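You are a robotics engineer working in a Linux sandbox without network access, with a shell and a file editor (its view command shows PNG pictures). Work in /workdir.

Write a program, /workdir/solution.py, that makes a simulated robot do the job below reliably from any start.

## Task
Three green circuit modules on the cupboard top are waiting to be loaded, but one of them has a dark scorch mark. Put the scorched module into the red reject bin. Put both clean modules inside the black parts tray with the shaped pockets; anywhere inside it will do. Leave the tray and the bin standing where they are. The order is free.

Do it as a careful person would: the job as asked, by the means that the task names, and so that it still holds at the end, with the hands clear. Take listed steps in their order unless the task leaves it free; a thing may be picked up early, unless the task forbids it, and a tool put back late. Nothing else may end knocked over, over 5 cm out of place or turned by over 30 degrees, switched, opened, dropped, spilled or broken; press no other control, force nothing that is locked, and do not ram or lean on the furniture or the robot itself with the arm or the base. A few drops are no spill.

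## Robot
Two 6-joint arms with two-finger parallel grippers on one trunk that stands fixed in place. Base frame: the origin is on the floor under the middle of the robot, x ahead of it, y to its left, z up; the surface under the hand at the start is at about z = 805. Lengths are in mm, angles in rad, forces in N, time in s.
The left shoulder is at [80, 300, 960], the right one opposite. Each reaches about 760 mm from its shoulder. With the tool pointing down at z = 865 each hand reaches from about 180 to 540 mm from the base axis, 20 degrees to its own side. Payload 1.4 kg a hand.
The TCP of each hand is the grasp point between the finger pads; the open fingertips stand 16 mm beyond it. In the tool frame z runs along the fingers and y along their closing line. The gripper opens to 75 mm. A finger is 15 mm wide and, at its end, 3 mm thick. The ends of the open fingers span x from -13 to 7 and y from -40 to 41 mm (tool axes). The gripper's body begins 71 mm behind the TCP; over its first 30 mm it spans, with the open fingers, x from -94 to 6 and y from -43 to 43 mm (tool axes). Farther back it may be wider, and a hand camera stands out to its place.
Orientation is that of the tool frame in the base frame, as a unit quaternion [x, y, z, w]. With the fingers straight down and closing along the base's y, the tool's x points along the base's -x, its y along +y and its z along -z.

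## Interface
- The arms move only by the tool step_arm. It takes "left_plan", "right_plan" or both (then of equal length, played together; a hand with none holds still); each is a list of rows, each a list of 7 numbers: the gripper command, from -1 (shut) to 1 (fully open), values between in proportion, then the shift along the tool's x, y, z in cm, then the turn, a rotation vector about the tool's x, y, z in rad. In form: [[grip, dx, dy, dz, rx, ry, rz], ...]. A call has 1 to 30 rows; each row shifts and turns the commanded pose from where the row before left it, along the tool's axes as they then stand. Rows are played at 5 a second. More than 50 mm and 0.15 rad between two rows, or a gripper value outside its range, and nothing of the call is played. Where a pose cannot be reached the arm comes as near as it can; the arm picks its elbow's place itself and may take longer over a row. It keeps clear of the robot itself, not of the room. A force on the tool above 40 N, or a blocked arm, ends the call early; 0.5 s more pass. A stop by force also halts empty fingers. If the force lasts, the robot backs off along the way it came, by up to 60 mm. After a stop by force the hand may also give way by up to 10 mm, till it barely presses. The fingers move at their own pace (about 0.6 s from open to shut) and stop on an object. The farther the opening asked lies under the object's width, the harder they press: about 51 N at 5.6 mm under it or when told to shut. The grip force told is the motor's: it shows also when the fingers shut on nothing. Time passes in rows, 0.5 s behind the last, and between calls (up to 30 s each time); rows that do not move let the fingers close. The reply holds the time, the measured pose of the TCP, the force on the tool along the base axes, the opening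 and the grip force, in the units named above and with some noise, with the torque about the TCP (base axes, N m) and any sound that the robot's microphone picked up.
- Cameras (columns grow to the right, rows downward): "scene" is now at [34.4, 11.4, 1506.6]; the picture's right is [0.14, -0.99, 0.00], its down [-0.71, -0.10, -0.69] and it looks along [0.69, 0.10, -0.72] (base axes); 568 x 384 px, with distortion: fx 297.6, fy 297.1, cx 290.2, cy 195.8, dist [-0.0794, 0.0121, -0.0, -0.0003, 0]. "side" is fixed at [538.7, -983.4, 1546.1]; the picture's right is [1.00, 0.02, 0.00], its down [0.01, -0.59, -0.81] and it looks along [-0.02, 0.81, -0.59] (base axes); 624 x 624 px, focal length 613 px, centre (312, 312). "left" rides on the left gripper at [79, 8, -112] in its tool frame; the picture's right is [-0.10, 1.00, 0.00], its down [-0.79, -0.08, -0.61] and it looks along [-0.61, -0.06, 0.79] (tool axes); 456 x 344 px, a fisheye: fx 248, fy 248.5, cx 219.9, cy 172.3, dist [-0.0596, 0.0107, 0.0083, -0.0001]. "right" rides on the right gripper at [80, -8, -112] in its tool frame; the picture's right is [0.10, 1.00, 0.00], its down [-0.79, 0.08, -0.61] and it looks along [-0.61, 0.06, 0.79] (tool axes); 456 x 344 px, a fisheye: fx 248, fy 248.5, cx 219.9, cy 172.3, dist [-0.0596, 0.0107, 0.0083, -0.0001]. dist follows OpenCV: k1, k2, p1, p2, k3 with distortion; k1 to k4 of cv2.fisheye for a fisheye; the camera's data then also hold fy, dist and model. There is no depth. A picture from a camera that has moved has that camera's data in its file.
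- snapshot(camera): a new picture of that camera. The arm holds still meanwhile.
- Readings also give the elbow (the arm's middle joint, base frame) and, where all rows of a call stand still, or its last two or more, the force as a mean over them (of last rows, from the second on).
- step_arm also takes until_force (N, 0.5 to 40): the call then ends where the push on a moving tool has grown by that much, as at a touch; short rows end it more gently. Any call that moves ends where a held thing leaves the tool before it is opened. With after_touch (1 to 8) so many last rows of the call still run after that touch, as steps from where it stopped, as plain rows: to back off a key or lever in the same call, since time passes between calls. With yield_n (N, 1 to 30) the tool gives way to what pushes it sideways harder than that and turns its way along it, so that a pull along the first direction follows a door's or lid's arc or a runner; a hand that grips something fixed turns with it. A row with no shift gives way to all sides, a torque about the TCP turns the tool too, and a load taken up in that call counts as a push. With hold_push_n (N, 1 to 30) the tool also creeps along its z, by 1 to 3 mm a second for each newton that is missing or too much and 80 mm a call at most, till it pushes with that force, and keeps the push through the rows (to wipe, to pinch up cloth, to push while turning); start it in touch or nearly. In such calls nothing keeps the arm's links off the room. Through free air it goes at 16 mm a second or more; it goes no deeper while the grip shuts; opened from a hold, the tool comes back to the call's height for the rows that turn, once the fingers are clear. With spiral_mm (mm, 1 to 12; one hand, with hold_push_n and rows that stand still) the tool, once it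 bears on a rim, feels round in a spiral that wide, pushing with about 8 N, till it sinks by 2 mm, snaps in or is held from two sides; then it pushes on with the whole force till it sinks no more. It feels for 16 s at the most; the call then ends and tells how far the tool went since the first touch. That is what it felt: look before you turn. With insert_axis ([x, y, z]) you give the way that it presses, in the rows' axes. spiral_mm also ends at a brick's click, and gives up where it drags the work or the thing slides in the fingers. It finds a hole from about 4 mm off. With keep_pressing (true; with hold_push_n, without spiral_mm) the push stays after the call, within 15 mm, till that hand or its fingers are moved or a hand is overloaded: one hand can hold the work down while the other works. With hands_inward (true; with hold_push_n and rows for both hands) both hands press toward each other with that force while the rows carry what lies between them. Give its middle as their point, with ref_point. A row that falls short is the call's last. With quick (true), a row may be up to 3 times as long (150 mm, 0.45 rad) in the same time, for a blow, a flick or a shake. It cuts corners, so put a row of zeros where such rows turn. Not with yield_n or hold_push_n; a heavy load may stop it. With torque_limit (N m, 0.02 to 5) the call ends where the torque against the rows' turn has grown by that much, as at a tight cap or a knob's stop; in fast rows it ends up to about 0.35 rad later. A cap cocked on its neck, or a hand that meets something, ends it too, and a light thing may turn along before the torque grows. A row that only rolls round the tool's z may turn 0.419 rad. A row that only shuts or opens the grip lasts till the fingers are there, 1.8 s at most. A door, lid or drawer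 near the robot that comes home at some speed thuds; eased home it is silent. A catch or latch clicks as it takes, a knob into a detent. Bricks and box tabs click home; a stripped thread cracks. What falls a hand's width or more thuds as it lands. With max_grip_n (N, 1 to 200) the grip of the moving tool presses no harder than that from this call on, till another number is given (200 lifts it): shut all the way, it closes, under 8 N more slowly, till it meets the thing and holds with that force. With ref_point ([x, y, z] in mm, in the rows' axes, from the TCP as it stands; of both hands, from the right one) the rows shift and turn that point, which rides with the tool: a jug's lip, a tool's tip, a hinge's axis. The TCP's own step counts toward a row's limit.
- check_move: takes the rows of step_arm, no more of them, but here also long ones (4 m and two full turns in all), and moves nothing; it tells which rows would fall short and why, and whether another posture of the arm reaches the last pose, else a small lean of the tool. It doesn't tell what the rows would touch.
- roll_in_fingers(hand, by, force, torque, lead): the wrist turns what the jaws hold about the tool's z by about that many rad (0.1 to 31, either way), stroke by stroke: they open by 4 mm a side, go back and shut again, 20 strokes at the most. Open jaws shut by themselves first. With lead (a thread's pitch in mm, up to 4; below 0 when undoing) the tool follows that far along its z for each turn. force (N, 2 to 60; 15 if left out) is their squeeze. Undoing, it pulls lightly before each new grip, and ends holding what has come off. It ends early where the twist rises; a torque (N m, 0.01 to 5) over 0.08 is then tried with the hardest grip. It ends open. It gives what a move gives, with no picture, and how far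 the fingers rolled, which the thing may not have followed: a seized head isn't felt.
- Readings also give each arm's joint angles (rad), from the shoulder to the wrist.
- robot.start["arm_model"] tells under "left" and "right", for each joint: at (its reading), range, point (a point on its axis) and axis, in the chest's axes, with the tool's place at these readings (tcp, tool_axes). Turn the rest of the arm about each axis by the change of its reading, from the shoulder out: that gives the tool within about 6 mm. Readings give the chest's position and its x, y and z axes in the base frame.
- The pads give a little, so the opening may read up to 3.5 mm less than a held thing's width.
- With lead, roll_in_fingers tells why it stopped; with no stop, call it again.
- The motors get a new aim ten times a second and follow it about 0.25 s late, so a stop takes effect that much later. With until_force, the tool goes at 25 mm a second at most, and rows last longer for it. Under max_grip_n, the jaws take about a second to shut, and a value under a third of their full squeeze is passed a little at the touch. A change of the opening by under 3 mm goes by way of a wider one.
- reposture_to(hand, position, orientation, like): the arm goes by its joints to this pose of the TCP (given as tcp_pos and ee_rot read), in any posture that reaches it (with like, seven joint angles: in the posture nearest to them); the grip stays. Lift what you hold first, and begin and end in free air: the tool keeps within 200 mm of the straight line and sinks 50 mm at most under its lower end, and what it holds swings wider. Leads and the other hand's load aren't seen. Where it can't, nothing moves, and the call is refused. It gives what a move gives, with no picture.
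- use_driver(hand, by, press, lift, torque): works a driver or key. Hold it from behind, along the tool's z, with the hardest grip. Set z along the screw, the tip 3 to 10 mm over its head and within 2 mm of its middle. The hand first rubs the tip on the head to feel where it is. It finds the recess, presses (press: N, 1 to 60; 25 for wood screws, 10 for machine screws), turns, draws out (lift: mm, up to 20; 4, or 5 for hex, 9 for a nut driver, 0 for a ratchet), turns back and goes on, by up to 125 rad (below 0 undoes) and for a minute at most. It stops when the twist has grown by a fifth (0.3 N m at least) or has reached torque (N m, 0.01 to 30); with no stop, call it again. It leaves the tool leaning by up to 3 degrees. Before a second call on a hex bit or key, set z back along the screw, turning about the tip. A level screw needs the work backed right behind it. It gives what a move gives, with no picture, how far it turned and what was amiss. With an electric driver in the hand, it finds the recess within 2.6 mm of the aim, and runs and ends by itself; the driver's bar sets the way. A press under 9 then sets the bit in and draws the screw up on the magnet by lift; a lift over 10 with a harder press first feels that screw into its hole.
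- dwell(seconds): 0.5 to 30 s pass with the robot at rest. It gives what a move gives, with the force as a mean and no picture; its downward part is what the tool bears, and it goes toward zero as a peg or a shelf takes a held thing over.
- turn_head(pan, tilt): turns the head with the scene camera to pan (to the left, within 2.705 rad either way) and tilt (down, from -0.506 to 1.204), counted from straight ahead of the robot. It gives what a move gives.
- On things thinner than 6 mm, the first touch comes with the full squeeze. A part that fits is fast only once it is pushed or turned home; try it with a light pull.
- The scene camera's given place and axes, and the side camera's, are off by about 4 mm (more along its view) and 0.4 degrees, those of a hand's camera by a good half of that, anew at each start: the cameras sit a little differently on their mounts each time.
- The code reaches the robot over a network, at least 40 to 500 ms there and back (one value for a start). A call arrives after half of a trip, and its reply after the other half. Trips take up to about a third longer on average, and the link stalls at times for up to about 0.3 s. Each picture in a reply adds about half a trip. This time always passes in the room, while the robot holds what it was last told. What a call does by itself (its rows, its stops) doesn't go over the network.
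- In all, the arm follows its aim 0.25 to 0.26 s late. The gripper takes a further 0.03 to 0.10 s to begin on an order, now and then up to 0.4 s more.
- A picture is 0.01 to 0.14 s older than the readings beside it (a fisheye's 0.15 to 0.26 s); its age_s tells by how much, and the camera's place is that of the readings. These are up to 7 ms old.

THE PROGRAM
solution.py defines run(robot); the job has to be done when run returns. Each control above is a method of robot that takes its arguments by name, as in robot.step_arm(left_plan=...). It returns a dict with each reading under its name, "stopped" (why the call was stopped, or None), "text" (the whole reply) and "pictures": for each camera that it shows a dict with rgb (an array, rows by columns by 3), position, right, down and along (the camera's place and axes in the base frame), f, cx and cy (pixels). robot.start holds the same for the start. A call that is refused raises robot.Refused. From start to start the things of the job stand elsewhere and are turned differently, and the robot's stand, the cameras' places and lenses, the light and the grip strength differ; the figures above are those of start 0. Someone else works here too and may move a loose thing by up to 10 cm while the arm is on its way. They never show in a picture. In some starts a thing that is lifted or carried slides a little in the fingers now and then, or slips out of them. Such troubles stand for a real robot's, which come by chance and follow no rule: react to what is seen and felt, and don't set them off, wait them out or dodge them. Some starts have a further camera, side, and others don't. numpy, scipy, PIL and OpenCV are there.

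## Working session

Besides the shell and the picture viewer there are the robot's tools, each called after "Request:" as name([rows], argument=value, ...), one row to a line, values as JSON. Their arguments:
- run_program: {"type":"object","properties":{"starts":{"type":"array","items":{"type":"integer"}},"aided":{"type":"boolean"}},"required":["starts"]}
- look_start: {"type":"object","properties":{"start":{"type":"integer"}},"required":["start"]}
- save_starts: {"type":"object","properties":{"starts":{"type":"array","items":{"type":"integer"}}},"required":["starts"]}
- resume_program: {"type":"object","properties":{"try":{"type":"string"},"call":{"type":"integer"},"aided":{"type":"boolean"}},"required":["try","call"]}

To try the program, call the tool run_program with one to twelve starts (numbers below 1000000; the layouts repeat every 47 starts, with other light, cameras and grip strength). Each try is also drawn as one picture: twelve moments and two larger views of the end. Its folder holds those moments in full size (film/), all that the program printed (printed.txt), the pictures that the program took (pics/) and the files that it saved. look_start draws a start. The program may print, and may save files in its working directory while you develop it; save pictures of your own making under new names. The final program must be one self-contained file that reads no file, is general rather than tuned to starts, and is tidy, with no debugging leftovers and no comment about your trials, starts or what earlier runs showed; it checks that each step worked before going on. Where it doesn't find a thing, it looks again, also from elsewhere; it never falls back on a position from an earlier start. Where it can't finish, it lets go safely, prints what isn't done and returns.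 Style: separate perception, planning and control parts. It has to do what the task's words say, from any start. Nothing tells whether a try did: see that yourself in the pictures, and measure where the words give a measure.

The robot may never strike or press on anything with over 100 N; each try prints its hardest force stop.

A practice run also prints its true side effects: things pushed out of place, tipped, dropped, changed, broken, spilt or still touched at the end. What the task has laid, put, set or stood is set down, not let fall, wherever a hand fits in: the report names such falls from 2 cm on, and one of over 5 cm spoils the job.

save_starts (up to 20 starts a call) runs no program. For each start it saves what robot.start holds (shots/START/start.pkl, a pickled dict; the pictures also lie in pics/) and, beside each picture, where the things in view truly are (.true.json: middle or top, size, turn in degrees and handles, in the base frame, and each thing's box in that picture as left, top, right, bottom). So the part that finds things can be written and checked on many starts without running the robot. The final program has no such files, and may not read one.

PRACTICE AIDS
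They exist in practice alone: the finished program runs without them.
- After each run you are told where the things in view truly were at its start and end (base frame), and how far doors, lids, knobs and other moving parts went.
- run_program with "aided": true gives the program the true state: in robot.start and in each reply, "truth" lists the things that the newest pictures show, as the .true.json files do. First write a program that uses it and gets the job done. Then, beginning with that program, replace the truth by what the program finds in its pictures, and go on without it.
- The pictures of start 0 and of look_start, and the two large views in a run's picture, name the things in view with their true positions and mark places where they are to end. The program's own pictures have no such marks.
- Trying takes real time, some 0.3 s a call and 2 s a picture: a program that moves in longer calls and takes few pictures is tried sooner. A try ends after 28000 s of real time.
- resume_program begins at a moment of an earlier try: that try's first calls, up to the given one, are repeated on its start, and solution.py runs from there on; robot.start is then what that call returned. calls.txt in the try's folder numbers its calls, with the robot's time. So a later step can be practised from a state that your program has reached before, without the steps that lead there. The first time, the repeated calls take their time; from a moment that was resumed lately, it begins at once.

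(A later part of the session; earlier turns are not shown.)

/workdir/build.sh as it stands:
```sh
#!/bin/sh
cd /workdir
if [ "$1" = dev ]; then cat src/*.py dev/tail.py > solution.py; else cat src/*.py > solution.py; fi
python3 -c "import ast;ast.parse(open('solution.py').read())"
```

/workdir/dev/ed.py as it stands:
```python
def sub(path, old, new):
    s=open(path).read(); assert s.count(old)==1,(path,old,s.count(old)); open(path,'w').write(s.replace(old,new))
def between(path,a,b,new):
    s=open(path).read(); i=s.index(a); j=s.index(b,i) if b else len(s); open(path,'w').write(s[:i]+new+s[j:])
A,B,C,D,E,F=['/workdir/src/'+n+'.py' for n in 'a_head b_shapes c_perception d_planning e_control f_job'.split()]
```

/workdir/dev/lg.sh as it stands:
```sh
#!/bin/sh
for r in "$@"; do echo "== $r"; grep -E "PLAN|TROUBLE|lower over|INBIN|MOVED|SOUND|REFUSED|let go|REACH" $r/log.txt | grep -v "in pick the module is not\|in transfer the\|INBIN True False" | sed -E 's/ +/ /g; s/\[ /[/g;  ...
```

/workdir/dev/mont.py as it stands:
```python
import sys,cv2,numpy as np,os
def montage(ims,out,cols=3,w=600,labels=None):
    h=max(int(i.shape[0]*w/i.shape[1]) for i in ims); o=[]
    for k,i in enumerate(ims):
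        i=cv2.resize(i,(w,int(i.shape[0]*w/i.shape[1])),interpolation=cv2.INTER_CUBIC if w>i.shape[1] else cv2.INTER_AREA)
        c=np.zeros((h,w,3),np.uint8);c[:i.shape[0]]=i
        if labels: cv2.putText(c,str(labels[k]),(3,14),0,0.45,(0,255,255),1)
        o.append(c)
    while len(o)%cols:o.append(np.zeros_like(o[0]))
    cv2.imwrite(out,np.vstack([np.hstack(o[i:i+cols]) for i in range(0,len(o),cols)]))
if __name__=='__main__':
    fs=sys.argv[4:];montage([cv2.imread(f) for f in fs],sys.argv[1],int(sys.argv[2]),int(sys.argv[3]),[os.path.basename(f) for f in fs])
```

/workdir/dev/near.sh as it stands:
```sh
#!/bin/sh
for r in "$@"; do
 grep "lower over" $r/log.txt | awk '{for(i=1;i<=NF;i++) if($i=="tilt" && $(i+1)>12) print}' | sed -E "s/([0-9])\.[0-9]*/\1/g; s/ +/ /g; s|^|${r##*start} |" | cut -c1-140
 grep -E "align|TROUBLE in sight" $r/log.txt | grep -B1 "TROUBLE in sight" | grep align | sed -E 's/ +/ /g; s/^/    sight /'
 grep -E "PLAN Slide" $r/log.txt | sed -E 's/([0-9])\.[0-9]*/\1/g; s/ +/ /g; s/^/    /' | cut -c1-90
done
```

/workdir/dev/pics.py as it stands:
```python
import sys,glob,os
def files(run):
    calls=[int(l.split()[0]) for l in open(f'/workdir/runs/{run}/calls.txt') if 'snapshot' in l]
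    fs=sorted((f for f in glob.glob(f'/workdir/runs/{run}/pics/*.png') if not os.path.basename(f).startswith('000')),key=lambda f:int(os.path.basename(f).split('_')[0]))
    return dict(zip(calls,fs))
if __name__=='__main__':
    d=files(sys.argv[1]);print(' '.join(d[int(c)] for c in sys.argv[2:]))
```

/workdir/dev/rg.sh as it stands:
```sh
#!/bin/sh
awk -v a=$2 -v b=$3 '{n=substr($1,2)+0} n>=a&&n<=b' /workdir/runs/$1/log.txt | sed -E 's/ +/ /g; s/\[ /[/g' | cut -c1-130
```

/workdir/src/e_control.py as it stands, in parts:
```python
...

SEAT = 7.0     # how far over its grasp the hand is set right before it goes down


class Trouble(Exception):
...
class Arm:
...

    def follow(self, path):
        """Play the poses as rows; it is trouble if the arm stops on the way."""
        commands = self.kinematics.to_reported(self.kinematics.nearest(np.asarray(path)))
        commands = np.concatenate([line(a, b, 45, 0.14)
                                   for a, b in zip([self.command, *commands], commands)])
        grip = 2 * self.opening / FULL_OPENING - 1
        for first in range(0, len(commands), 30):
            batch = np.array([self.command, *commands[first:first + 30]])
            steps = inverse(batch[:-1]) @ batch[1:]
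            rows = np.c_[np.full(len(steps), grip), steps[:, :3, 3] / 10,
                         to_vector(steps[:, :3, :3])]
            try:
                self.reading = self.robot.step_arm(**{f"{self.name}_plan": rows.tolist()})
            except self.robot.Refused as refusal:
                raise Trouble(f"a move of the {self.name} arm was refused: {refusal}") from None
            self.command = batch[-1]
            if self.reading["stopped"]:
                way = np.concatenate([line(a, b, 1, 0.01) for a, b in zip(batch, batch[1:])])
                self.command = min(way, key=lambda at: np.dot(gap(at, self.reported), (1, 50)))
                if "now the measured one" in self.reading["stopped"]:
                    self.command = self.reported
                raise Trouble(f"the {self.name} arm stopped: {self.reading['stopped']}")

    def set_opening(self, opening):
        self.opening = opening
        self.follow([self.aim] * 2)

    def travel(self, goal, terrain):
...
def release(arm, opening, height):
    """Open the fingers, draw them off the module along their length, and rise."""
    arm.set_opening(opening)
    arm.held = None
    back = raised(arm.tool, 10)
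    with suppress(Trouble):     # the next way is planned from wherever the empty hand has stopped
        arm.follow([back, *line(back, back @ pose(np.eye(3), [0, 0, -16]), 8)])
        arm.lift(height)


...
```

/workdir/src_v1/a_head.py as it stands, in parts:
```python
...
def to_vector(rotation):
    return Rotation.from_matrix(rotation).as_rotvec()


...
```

```bash
cd /workdir; dev/near.sh runs/039_*; dev/lg.sh runs/039_start74 runs/039_start71 runs/039_start77
```

```text
108 [113] lower over 0 pred [759 -21 880] yaw -81 tilt 78 low 809 true ([759, -28, 880], -101, 80, [809, 951])
155 [122] lower over 11 pred [761 -22 891] yaw -76 tilt 79 low 821 true ([748, -26, 880], -99, 76, [809, 950])
    sight [11] align m0.33 s0.60 [ 14.2 -10.4 33.5 -4.5 0.9 -2.2]
61 [115] lower over 3 pred [727 -23 879] yaw 168 tilt 67 low 813 true ([730, -26, 875], -166, 66, [809, 940])
71 [109] lower over -0 pred [ 606 -375 845 ] yaw 118 tilt 32 low 809 true ([610, -365, 845], 118, 31, [807, 882])
72 [41] lower over 2 pred [ 675 -196 855] yaw 178 tilt 53 low 812 true ([671, -201, 851], 178, 49, [809, 894])
    [87] PLAN Slide left c [696 -2 805 -80 ] $75 [-140 0 0] press [-52 -60 -59] [-8 -3 18]
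    [101] PLAN Slide right c [694 -2 805 -80] $85 [-140 0 0] press [-50 -67 -53] [ -7 -20 
73 [161] lower over 2 pred [ 638 -421 832] yaw 126 tilt 15 low 807 true ([629, -423, 832], 125, 11, [807, 858])
    sight [11] align m0.80 s0.59 [-13.1 -4.3 4.4 -1.5 1.7 15.5]
74 [47] lower over 8 pred [ 734 -380 873] yaw -169 tilt 76 low 817 true ([720, -374, 862], -165, 63, [809, 915])
75 [95] lower over 3 pred [ 691 -409 853] yaw -26 tilt 22 low 815 true ([682, -400, 849], -24, 23, [809, 890])
    sight [54] align m0.85 s1.00 [ 24.2 7.6 -20.8 3.1 -0. 0. ]
76 [42] lower over 5 pred [ 705 -360 870] yaw 160 tilt 56 low 813 true ([710, -356, 867], 175, 56, [809, 924])
    [87] PLAN Slide right c [710 -91 805 -86] $62 [-164 -44 0 ] press [ 6 68 -72] [-10 -1 
    [100] PLAN Slide right c [723 -87 805 -86] $77 [-170 0 0] hook [ -0 -80 -59] [29 32 5 
77 [40] lower over 10 pred [ 767 -148 875] yaw -71 tilt 79 low 817 true ([757, -145, 867], -71, 77, [809, 925])
    sight [63] align m0.77 s0.74 [-3. 0.8 1.6 2.7 2.8 -2.2]
78 [42] lower over 1 pred [ 737 -276 873] yaw -152 tilt 59 low 810 true ([736, -282, 873], -135, 58, [809, 936])
    [89] PLAN Slide right c [676 24 805 107] $48 [-121 70 0 ] hook [ -0 68 -73] [-60 -3 4]
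97 [120] lower over 11 pred [ 775 -206 882] yaw -132 tilt 82 low 822 true ([780, -214, 869], -96, 76, [809, 928])
    sight [133] align m0.15 s0.97 [ 9.3 -4.4 19.8 0.3 1.1 5.2]
    [130] PLAN Slide left c [ 599 76 805 -155] $24 [-140 0 0] hook [ -1 -54 -83] [-62 17 3
    [138] PLAN Slide left c [ 662 147 805 -157] $49 [-110 0 0] press [ 15 46 -87] [-10 -4 
== runs/039_start74
[8] right S [386 -268 805 -101 ] $49 pinchE-25 None
[47] lower over 8.23775642149576 pred [734 -380 873] yaw -169 tilt 76 low 817 true ([720, -374, 862], -165, 63, [809, 915])
[53] INBIN True True
[57] right c [483 -126 805 -91] $35 pinch2+12 [415 -106 805 117]
[86] lower over -5.144621401831955 pred [421 -99 819] yaw 118 tilt 4 low 800 true ([416, -104, 820], 117, 0, [805, 836])
[87] REACH time: 129 left_tcp_pos: [197, 513, 1068] left_ee_rot: [-0.47, 0.861, 0.094, 0.169] left_contact_force: [-0, -0, -0] left_mean force: [0.04,
[93] left c [416 -105 805 117] $9 pinch2+24 None
[127] lower over -3.0099091752621234 pred [489 256 880] yaw 141 tilt 3 low 864 true ([486, 258, 887], 141, 1, [870, 903])
[134] right c [625 -90 805 171] $52 pinch2+34 [425 -65 805 174]
[162] lower over -1.1654917720304638 pred [434 -60 819] yaw 175 tilt 2 low 803 true ([434, -63, 821], 175, 2, [804, 839])
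[169] left c [434 -64 805 175] $15 pinch2+34 None
[200] lower over 1.1413704256622168 pred [632 205 882] yaw 141 tilt 1 low 867 true ([634, 205, 887], 141, 2, [869, 905])
[207] none
== runs/039_start71
[8] right c [304 -181 805 169] $20 pinch2-25 None
[28] TROUBLE in check_hold not in the fingers as it should be
[29] TROUBLE in follow the right arm stopped: stopped in row 1 (right hand): the held thing left the tool; the commanded pose is now the measured one
[29] TROUBLE in let_go the right arm stopped: stopped in row 1 (right hand): the held thing left the tool; the commanded pose is now the measured one
[33] let go
[37] left c [302 -179 805 166] $17 pinch2+42 None
[67] lower over 0.14696723559734437 pred [462 224 885] yaw 125 tilt 1 low 869 true ([452, 213, 888], 127, 3, [870, 907])
[74] right S [371 -385 805 -66] $16 pinch2-12 None
[109] lower over -0.8313758448213093 pred [606 -375 845 ] yaw 118 tilt 32 low 809 true ([610, -365, 845], 118, 31, [807, 882])
[115] INBIN True True
[119] right c [456 -159 805 -75] $33 pinch+0 [357 -153 805 2]
[146] lower over 7.0810066549381645 pred [358 -152 821] yaw 3 tilt 1 low 806 true ([363, -150, 820], 2, 0, [805, 835])
[153] left c [354 -155 805 1] $13 pinch+24 None
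[182] lower over 3.6563959522105733 pred [592 286 891 ] yaw 50 tilt 3 low 873 true ([588, 272, 888], 50, 3, [869, 906])
[189] none
== runs/039_start77
[8] right S [403 -261 805 -35] $81 endA-12 None
[40] lower over 10.060913659728726 pred [767 -148 875] yaw -71 tilt 79 low 817 true ([757, -145, 867], -71, 77, [809, 925])
[46] INBIN True True
[50] left c [432 -29 805 -81] $15 pinch+12 None
[53] TROUBLE in pick out of reach for this grasp
[56] let go
[60] right c [432 -29 805 -81] $36 pinch2+24 [412 -37 805 143]
[63] TROUBLE in sight not where it was seen
[66] let go
[70] right c [441 -78 805 -82] $33 pinch2+12 [426 -63 805 -42]
[87] TROUBLE in check_hold not in the fingers as it should be
[88] TROUBLE in follow the right arm stopped: stopped in row 1 (right hand): the held thing left the tool; the commanded pose is now the measured one
[88] TROUBLE in let_go the right arm stopped: stopped in row 1 (right hand): the held thing left the tool; the commanded pose is now the measured one
[92] let go
[96] right c [445 -78 805 -82] $32 pinch2+0 [424 -48 805 106]
[127] lower over -1.9546074010712573 pred [430 -41 820] yaw 106 tilt 3 low 803 true ([426, -46, 820], 107, 0, [805, 835])
[134] left c [430 -43 805 106] $9 pinch2+24 None
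[167] lower over -4.319434221156598 pred [547 219 881] yaw 139 tilt 2 low 865 true ([543, 219, 886], 139, 0, [871, 901])
[174] right c [572 -38 805 -164] $50 pinch2+34 [425 -93 805 -52]
[203] lower over -0.7648890247351119 pred [427 -91 817] yaw -53 tilt 1 low 801 true ([422, -100, 820], -52, 0, [805, 836])
[211] left c [426 -97 805 -52 ] $13 pinch+24 None
[246] lower over -4.81179765503191 pred [599 357 881] yaw 50 tilt 1 low 866 true ([597, 354, 888], 50, 3, [869, 907])
[253] none
```

```bash
cd /workdir && dev/rg.sh 039_start74 20 54; python3 dev/mont.py view/a.png 2 700 $(python3 dev/pics.py 039_start74 47 53) $(python3 dev/pics.py 039_start74 46 2>/dev/null); grep -H "PLAN Transfer.* S .*None" runs/03[0-9]_*/log.txt | sed -E 's/.*runs\/([^\/]*)\/.*\$[0-9]+ /\1 /' | awk '{print $2, $1}' | sort | awk '{a[$1]=a[$1]" "$2} END{for(k in a) print k":"a[k]}' | sed 's/_start/:/g'
```

```text
[20] move 2 [436.3 -240.3 839.6] lag [0.1 1.9 4.3] F [-2.9, -1.2, 1.0] w 22.1
[21] move 4 [436.8 -240.9 834.3] lag [0.6 1.3 14. ] F [-1.1, 0.2, 5.4] w 22.0
[22] move 2 [437.5 -241. 834.7] lag [1.3 1.2 14.4] F [0.7, 0.6, 5.6] w 15.4
[23] move 3 [436.9 -240.7 840.7] lag [0.7 1.5 -6.6] F [-1.2, -0.7, -1.7] w 15.4
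[24] move 2 [437.2 -241.1 866.4] lag [1. 1.1 -8.9] F [0.9, -0.5, -3.5] w 15.4
[26] fingers m0.68 [1.1 0.4 1.4 -0.2 0.6 0.1]
[26] hold slid 1.6474776581552888 w 15.4
[27] move 27 [700.8 -421.5 1074.1] lag [-2.5 -1.2 -7.6] F [3.7, 0.1, 1.0] w 15.3
[31] fingers m0.77 [3.7 0.9 2.3 -0.2 2.9 -0.4]
[31] hold slid 7.46720375160195 w 15.3
[32] move 6 [702.3 -412.9 1067.6] lag [-4.5 -2.5 -6. ] F [-5.5, 0.1, -1.5] w 15.3
[36] fingers m0.81 [0.1 0.5 0.8 -0.4 0.2 -0.2]
[36] hold slid 0.8658261217998877 w 15.3
[37] move 4 [708.3 -411.3 1048.9] lag [-4. -1.6 -1.3] F [3.4, -0.3, 1.6] w 15.3
[38] move 4 [716.2 -410.5 1026.4] lag [-1.3 -0.4 -0.3] F [-9.7, 0.8, -4.0] w 15.3
[39] move 4 [717.6 -411.2 1001.1] lag [-2.3 -0.3 -1.9] F [5.0, -0.1, 0.0] w 15.3
[40] move 4 [720.3 -411.7 975.5] lag [-3. -0. -3.7] F [4.3, -1.1, 0.5] w 15.3
[41] move 4 [723.4 -412.7 948. ] lag [-2.4 -0.4 -7.3] F [6.0, -0.3, 0.7] w 15.3
[42] move 4 [729.2 -412.1 939.3] lag [0.2 0.5 7.9] F [-3.3, -0.4, -0.7] w 15.3
[43] move 2 [733.4 -414.2 932.6] lag [4.6 -1. 13.2] F [-13.2, 1.4, -1.6] w 15.3
[44] move 2 [734.6 -415.4 928.3] lag [8.7 -2.7 20.9] F [4.5, -0.5, 5.1] w 15.3
[45] move 1 [730.3 -415.4 927.6] lag [4.4 -2.7 11.3] F [-10.2, 0.9, -1.8] w 15.3
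[47] lower over 8.23775642149576 pred [734.5 -380.1 873.6] yaw -169 tilt 76 low 817 true ([720.0, -374.0, 862.0], -165.0, 63, [809
[48] move 2 [729.4 -416.2 921.5] lag [3.5 -3.5 5.2] F [6.2, -1.4, 1.3] w 28.4
[49] move 4 [717.1 -414.9 935.4] lag [0.6 -0.9 -5.3] F [16.3, -1.8, 1.6] w 28.4
[50] move 11 [702.2 -412.1 1145.6] lag [3. -0.4 -10.9] F [-8.0, 0.1, -5.5] w 28.4
[51] move 24 [661.9 -383. 1042.1] lag [1.3 1.2 3.7] F [7.7, -2.2, 3.9] w 74.9
[53] INBIN True True
[54] move 22 [207.2 -522.4 1072.3] lag [4.2 -0.6 1.5] F [1.4, -4.6, 4.7] w 74.9
pinchM+12: 036:57 037:68
pinch+42: 039:75
pinchM-25: 037:59
pinch2-12: 036:48 036:53 037:69 039:71 039:72 039:73
pinch+34: 039:75
endA-12: 036:52 037:66 039:77
pinchE-12: 034:31 036:47 036:49
tabA-12: 031:31 032:31
pinch2+12: 036:50 036:58 039:73
pinch2-25: 038:61
pinchE+12: 039:61
pinchE+0: 034:31 037:60 038:117 038:98 039:76 039:78
endA-25: 037:61
pinchM+0: 036:53 037:65 037:70 039:97
pinchE-25: 030:31 034:31 035:31 036:55 038:108 039:74
pinch2+24: 037:67
pinch-12: 037:62
deep-12: 036:51
pinchM-12: 037:59
pinch+12: 036:54
endA+0: 039:108 039:155
pinch2+0: 036:56 037:63 037:64 037:69 039:73
```

View /workdir/view/a.png

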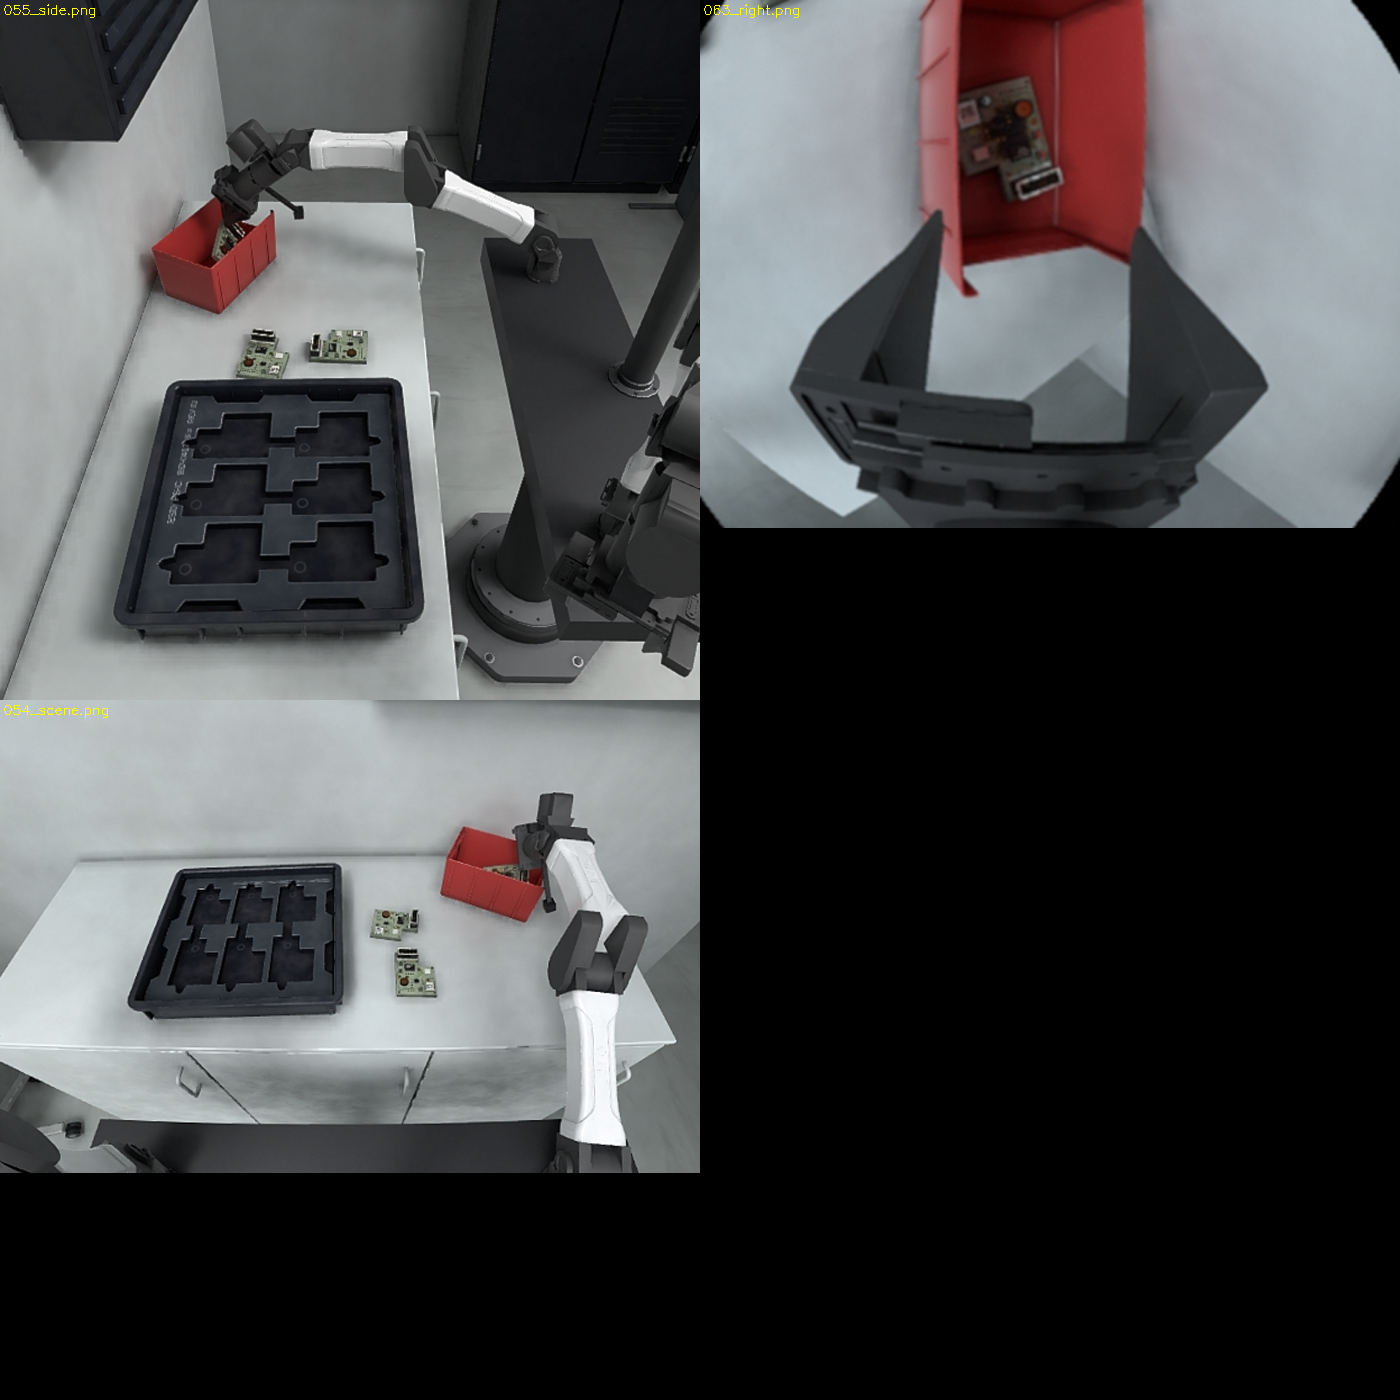

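```bash
cd /workdir && cat > dev/rel.tpl <<'E'
import numpy as np
def run(robot):
    hand='left' if robot.start['left_width']<60 else 'right'
    w=robot.start[hand+'_width']
    def show(tag,r):
        th=[t for c in ('scene','side') if c=='scene' or True for t in robot.snapshot(camera=c)['truth'] if 'scorched' in t['name']]
        print(tag,r['time'],r[hand+'_tcp_pos'],r[hand+'_width'],r[hand+'_gripper_force'],[(t['centre'],t['tilt'],t['foot_top_z']) for t in th[:1]],[l for l in r['text'].split('\n') if 'sound' in l or 'heard' in l])
    def grip(o,n=2,**k):
        r=robot.step_arm(**{hand+'_plan':[[2*o/75-1,0,0,0,0,0,0]]*n},**k);show('open %.0f'%o,r)
    show('start',robot.start)
    STEPS
E
sed 's/STEPS/grip(w+13)/' dev/rel.tpl > solution.py
```

```text
(no output)
```

Request:
resume_program(try="039_start74", call=45, aided=true)

```text
start 74: the program ran to its end; ended at 73 s after 5 calls; force stops 0; side effects: scorched control module was let fall 4 cm into its place; picture: runs/040_start74/film.png
truly, at the start (base frame, mm): scorched control module middle [385.0, -267.0, 820.0], turned -101.0 degrees; red reject bin middle [747.0, -351.0, 867.0], turned -26.0 degrees; control module middle [482.0, -126.0, 820.0], turned -92.0 degrees; high parts tray middle [562.0, 244.0, 847.0], turned -88.0 degrees; control module middle [623.0, -91.0, 820.0], turned 171.0 degrees
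truly, at the end (base frame, mm): scorched control module middle [742.0, -374.0, 824.0], turned 170.0 degrees; red reject bin middle [748.0, -351.0, 867.0], turned -26.0 degrees; control module middle [482.0, -126.0, 820.0], turned -92.0 degrees; high parts tray middle [562.0, 244.0, 847.0], turned -88.0 degrees; control module middle [623.0, -91.0, 820.0], turned 171.0 degrees
start 71.0 [724.7, -407.9, 925.9] 15.3 53.9 [([720.0, -374.0, 862.0], 63, [809.0, 915.0])] []
open 28 72.9 [723.8, -408.5, 919.4] 28.2 0.0 [([742.0, -374.0, 824.0], 0, [809.0, 839.0])] []
```

```bash
cd /workdir && sed 's/STEPS/[grip(w+d) for d in (-3,0.5,4,8,13)]/' dev/rel.tpl > solution.py
```

```text
(no output)
```

Request:
resume_program(try="039_start74", call=45, aided=true)

```text
start 74: the program ran to its end; ended at 81 s after 17 calls; force stops 0; side effects: none; picture: runs/041_start74/film.png
truly, at the start (base frame, mm): scorched control module middle [385.0, -267.0, 820.0], turned -101.0 degrees; red reject bin middle [747.0, -351.0, 867.0], turned -26.0 degrees; control module middle [482.0, -126.0, 820.0], turned -92.0 degrees; high parts tray middle [562.0, 244.0, 847.0], turned -88.0 degrees; control module middle [623.0, -91.0, 820.0], turned 171.0 degrees
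truly, at the end (base frame, mm): scorched control module middle [742.0, -375.0, 824.0], turned 176.0 degrees; red reject bin middle [747.0, -351.0, 867.0], turned -26.0 degrees; control module middle [482.0, -126.0, 820.0], turned -92.0 degrees; high parts tray middle [562.0, 244.0, 847.0], turned -88.0 degrees; control module middle [623.0, -91.0, 820.0], turned 171.0 degrees
start 71.0 [724.7, -407.9, 925.9] 15.3 53.9 [([720.0, -374.0, 862.0], 63, [809.0, 915.0])] []
open 12 72.7 [725.3, -408.6, 926.5] 15.4 33.4 [([720.0, -374.0, 862.0], 63, [809.0, 915.0])] []
open 16 74.9 [725.0, -408.6, 927.7] 15.4 0.1 [([742.0, -375.0, 824.0], 0, [809.0, 839.0])] []
open 19 76.2 [725.0, -408.9, 930.0] 19.6 0.1 [([742.0, -375.0, 824.0], 0, [809.0, 839.0])] []
open 23 77.9 [725.3, -409.6, 926.6] 23.6 0.1 [([742.0, -375.0, 824.0], 0, [809.0, 839.0])] []
open 28 80.2 [725.1, -409.8, 926.3] 28.3 0.0 [([742.0, -375.0, 824.0], 0, [809.0, 839.0])] []
```

```bash
cd /workdir && sed 's/STEPS/[grip(0,3,max_grip_n=d) for d in (12,6,3,1.5,1)];grip(w+13,max_grip_n=200)/' dev/rel.tpl > solution.py
```

```text
(no output)
```

Request:
resume_program(try="039_start74", call=45, aided=true)

```text
start 74: the program ran to its end; ended at 80 s after 20 calls; force stops 0; side effects: none; picture: runs/042_start74/film.png
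truly, at the start (base frame, mm): scorched control module middle [385.0, -267.0, 820.0], turned -101.0 degrees; red reject bin middle [747.0, -351.0, 867.0], turned -26.0 degrees; control module middle [482.0, -126.0, 820.0], turned -92.0 degrees; high parts tray middle [562.0, 244.0, 847.0], turned -88.0 degrees; control module middle [623.0, -91.0, 820.0], turned 171.0 degrees
truly, at the end (base frame, mm): scorched control module middle [740.0, -380.0, 824.0], turned 176.0 degrees; red reject bin middle [747.0, -351.0, 867.0], turned -27.0 degrees; control module middle [482.0, -126.0, 820.0], turned -92.0 degrees; high parts tray middle [562.0, 244.0, 847.0], turned -88.0 degrees; control module middle [623.0, -91.0, 820.0], turned 171.0 degrees
start 71.0 [724.7, -407.9, 925.9] 15.3 53.9 [([720.0, -374.0, 862.0], 63, [809.0, 915.0])] []
open 0 72.4 [725.4, -408.8, 924.8] 15.7 13.5 [([720.0, -375.0, 861.0], 62, [809.0, 914.0])] []
open 0 73.9 [725.0, -408.9, 924.3] 16.0 6.4 [([720.0, -375.0, 861.0], 61, [809.0, 914.0])] []
open 0 75.3 [725.2, -408.8, 924.4] 16.0 6.1 [([720.0, -375.0, 861.0], 61, [809.0, 913.0])] []
open 0 77.0 [721.6, -408.0, 922.5] 16.1 4.9 [([715.0, -373.0, 860.0], 59, [809.0, 912.0])] []
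open 0 78.4 [721.6, -408.0, 922.5] 16.1 5.4 [([715.0, -373.0, 860.0], 59, [809.0, 912.0])] []
open 28 79.9 [720.6, -407.9, 916.3] 27.9 0.0 [([740.0, -380.0, 824.0], 0, [809.0, 839.0])] []
```

Request:
resume_program(try="038_start108", call=125, aided=true)

```text
start 108: the program ran to its end; ended at 209 s after 20 calls; force stops 0; side effects: none; picture: runs/043_start108/film.png
truly, at the start (base frame, mm): scorched control module middle [424.0, -122.0, 820.0], turned -80.0 degrees; red reject bin middle [775.0, -77.0, 867.0], turned -152.0 degrees; control module middle [388.0, 106.0, 820.0], turned 85.0 degrees; high parts tray middle [627.0, 383.0, 847.0], turned 1.0 degrees; control module middle [560.0, 52.0, 820.0], turned 20.0 degrees
truly, at the end (base frame, mm): scorched control module middle [765.0, -38.0, 824.0], turned -56.0 degrees; red reject bin middle [775.0, -77.0, 867.0], turned -152.0 degrees; control module middle [556.0, 350.0, 886.0], turned 139.0 degrees; high parts tray middle [627.0, 383.0, 847.0], turned 1.0 degrees; control module middle [560.0, 52.0, 820.0], turned 20.0 degrees
start 197.2 [757.7, 0.5, 918.8] 15.4 54.5 [([757.0, -42.0, 871.0], 58, [809.0, 934.0])] []
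open 0 198.8 [757.3, 0.7, 918.4] 15.7 13.3 [([756.0, -42.0, 871.0], 57, [809.0, 933.0])] []
open 0 200.5 [757.4, 1.1, 918.3] 15.7 5.9 [([756.0, -42.0, 871.0], 57, [809.0, 933.0])] []
open 0 202.1 [757.3, 1.2, 918.2] 15.7 6.2 [([756.0, -41.0, 871.0], 57, [809.0, 933.0])] []
open 0 203.7 [757.3, 1.2, 918.1] 15.7 5.5 [([756.0, -41.0, 871.0], 57, [809.0, 933.0])] []
open 0 206.8 [755.7, 2.0, 917.2] 15.7 5.3 [([753.0, -40.0, 870.0], 56, [809.0, 931.0])] []
open 28 208.5 [754.7, 2.1, 914.1] 28.1 0.0 [([765.0, -38.0, 824.0], 0, [809.0, 839.0])] []
```

```bash
cd /workdir && sed 's/STEPS/grip(0,3);grip(0,3);grip(w+15)/' dev/rel.tpl > solution.py
```

```text
(no output)
```

Request:
resume_program(try="039_start74", call=45, aided=true)

```text
start 74: the program ran to its end; ended at 76 s after 11 calls; force stops 0; side effects: none; picture: runs/044_start74/film.png
truly, at the start (base frame, mm): scorched control module middle [385.0, -267.0, 820.0], turned -101.0 degrees; red reject bin middle [747.0, -351.0, 867.0], turned -26.0 degrees; control module middle [482.0, -126.0, 820.0], turned -92.0 degrees; high parts tray middle [562.0, 244.0, 847.0], turned -88.0 degrees; control module middle [623.0, -91.0, 820.0], turned 171.0 degrees
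truly, at the end (base frame, mm): scorched control module middle [735.0, -374.0, 824.0], turned 167.0 degrees; red reject bin middle [747.0, -351.0, 867.0], turned -26.0 degrees; control module middle [482.0, -126.0, 820.0], turned -92.0 degrees; high parts tray middle [562.0, 244.0, 847.0], turned -88.0 degrees; control module middle [623.0, -91.0, 820.0], turned 171.0 degrees
start 71.0 [724.7, -407.9, 925.9] 15.3 53.9 [([720.0, -374.0, 862.0], 63, [809.0, 915.0])] []
open 0 72.4 [724.7, -407.9, 926.0] 15.3 54.1 [([720.0, -374.0, 862.0], 63, [809.0, 915.0])] []
open 0 73.9 [724.7, -407.9, 926.0] 15.3 54.8 [([720.0, -374.0, 862.0], 63, [809.0, 915.0])] []
open 30 76.2 [725.1, -409.0, 926.7] 30.3 0.0 [([735.0, -374.0, 824.0], 0, [809.0, 839.0])] []
```

Request:
resume_program(try="038_start108", call=125, aided=true)

```text
start 108: the program ran to its end; ended at 203 s after 11 calls; force stops 0; side effects: scorched control module was let fall 4 cm into its place; picture: runs/045_start108/film.png
truly, at the start (base frame, mm): scorched control module middle [424.0, -122.0, 820.0], turned -80.0 degrees; red reject bin middle [775.0, -77.0, 867.0], turned -152.0 degrees; control module middle [388.0, 106.0, 820.0], turned 85.0 degrees; high parts tray middle [627.0, 383.0, 847.0], turned 1.0 degrees; control module middle [560.0, 52.0, 820.0], turned 20.0 degrees
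truly, at the end (base frame, mm): scorched control module middle [768.0, -41.0, 824.0], turned -51.0 degrees; red reject bin middle [775.0, -77.0, 867.0], turned -152.0 degrees; control module middle [556.0, 350.0, 886.0], turned 139.0 degrees; high parts tray middle [627.0, 383.0, 847.0], turned 1.0 degrees; control module middle [560.0, 52.0, 820.0], turned 20.0 degrees
start 197.2 [757.7, 0.5, 918.8] 15.4 54.5 [([757.0, -42.0, 871.0], 58, [809.0, 934.0])] []
open 0 198.8 [757.8, 0.5, 918.8] 15.4 55.1 [([757.0, -42.0, 871.0], 58, [809.0, 934.0])] []
open 0 200.5 [757.7, 0.5, 918.8] 15.4 55.2 [([757.0, -42.0, 871.0], 58, [809.0, 933.0])] []
open 30 202.3 [757.6, 0.1, 919.6] 30.4 0.1 [([768.0, -41.0, 824.0], 0, [809.0, 839.0])] []
```

```bash
cd /workdir && sed 's/STEPS/grip(0,3,max_grip_n=5);grip(w+13,max_grip_n=200)/' dev/rel.tpl > solution.py
```

```text
(no output)
```

Request:
resume_program(try="039_start74", call=45, aided=true)

```text
start 74: the program ran to its end; ended at 75 s after 8 calls; force stops 0; side effects: none; picture: runs/046_start74/film.png
truly, at the start (base frame, mm): scorched control module middle [385.0, -267.0, 820.0], turned -101.0 degrees; red reject bin middle [747.0, -351.0, 867.0], turned -26.0 degrees; control module middle [482.0, -126.0, 820.0], turned -92.0 degrees; high parts tray middle [562.0, 244.0, 847.0], turned -88.0 degrees; control module middle [623.0, -91.0, 820.0], turned 171.0 degrees
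truly, at the end (base frame, mm): scorched control module middle [742.0, -377.0, 824.0], turned 178.0 degrees; red reject bin middle [747.0, -351.0, 867.0], turned -26.0 degrees; control module middle [482.0, -126.0, 820.0], turned -92.0 degrees; high parts tray middle [562.0, 244.0, 847.0], turned -88.0 degrees; control module middle [623.0, -91.0, 820.0], turned 171.0 degrees
start 71.0 [724.7, -407.9, 925.9] 15.3 53.9 [([720.0, -374.0, 862.0], 63, [809.0, 915.0])] []
open 0 72.5 [724.7, -408.5, 923.1] 15.9 9.0 [([719.0, -374.0, 861.0], 61, [809.0, 912.0])] []
open 28 74.8 [724.7, -409.5, 923.9] 28.2 0.0 [([742.0, -377.0, 824.0], 0, [809.0, 839.0])] []
```

Request:
resume_program(try="038_start108", call=125, aided=true)

```text
start 108: the program ran to its end; ended at 201 s after 8 calls; force stops 0; side effects: bin reject is still touched; picture: runs/047_start108/film.png
truly, at the start (base frame, mm): scorched control module middle [424.0, -122.0, 820.0], turned -80.0 degrees; red reject bin middle [775.0, -77.0, 867.0], turned -152.0 degrees; control module middle [388.0, 106.0, 820.0], turned 85.0 degrees; high parts tray middle [627.0, 383.0, 847.0], turned 1.0 degrees; control module middle [560.0, 52.0, 820.0], turned 20.0 degrees
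truly, at the end (base frame, mm): scorched control module middle [768.0, -37.0, 824.0], turned -53.0 degrees; red reject bin middle [775.0, -77.0, 867.0], turned -152.0 degrees; control module middle [556.0, 350.0, 886.0], turned 139.0 degrees; high parts tray middle [627.0, 383.0, 847.0], turned 1.0 degrees; control module middle [560.0, 52.0, 820.0], turned 20.0 degrees
start 197.2 [757.7, 0.5, 918.8] 15.4 54.5 [([757.0, -42.0, 871.0], 58, [809.0, 934.0])] []
open 0 198.8 [757.3, 0.7, 918.3] 15.7 8.1 [([756.0, -42.0, 871.0], 57, [809.0, 933.0])] []
open 28 200.5 [755.4, 1.5, 911.0] 28.9 0.0 [([768.0, -37.0, 824.0], 0, [809.0, 839.0])] []
```

```bash
cd /workdir/dev && python3 - <<'E'
from ed import *
sub(E,'''    def follow(self, path):''','''    def follow(self, path, **options):''')
sub(E,'''                self.reading = self.robot.step_arm(**{f"{self.name}_plan": rows.tolist()})''','''                self.reading = self.robot.step_arm(**{f"{self.name}_plan": rows}, **options)''')
sub(E,'''                         to_vector(steps[:, :3, :3])]
''','''                         to_vector(steps[:, :3, :3])].tolist()
''')
sub(E,'''    def set_opening(self, opening):
        self.opening = opening
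        self.follow([self.aim] * 2)
''','''    def set_opening(self, opening, squeeze=FULL_SQUEEZE):
        self.opening = opening
        self.follow([self.aim] * 2, max_grip_n=squeeze)
''')
sub(E,'''before it goes down
''','''before it goes down
LIGHT_SQUEEZE, FULL_SQUEEZE = 5, 200
''')
sub(E,'''and rise."""
    arm.set_opening(opening)
''','''and rise."""
    if arm.held is not None:     # in a slack grip, the module first settles on what bears it
        with suppress(Trouble):
            arm.set_opening(arm.opening, LIGHT_SQUEEZE)
    arm.set_opening(opening)
''')
E
cd ..; ./build.sh dev; awk 'length>100' src/*.py
```

```text
(no output)
```

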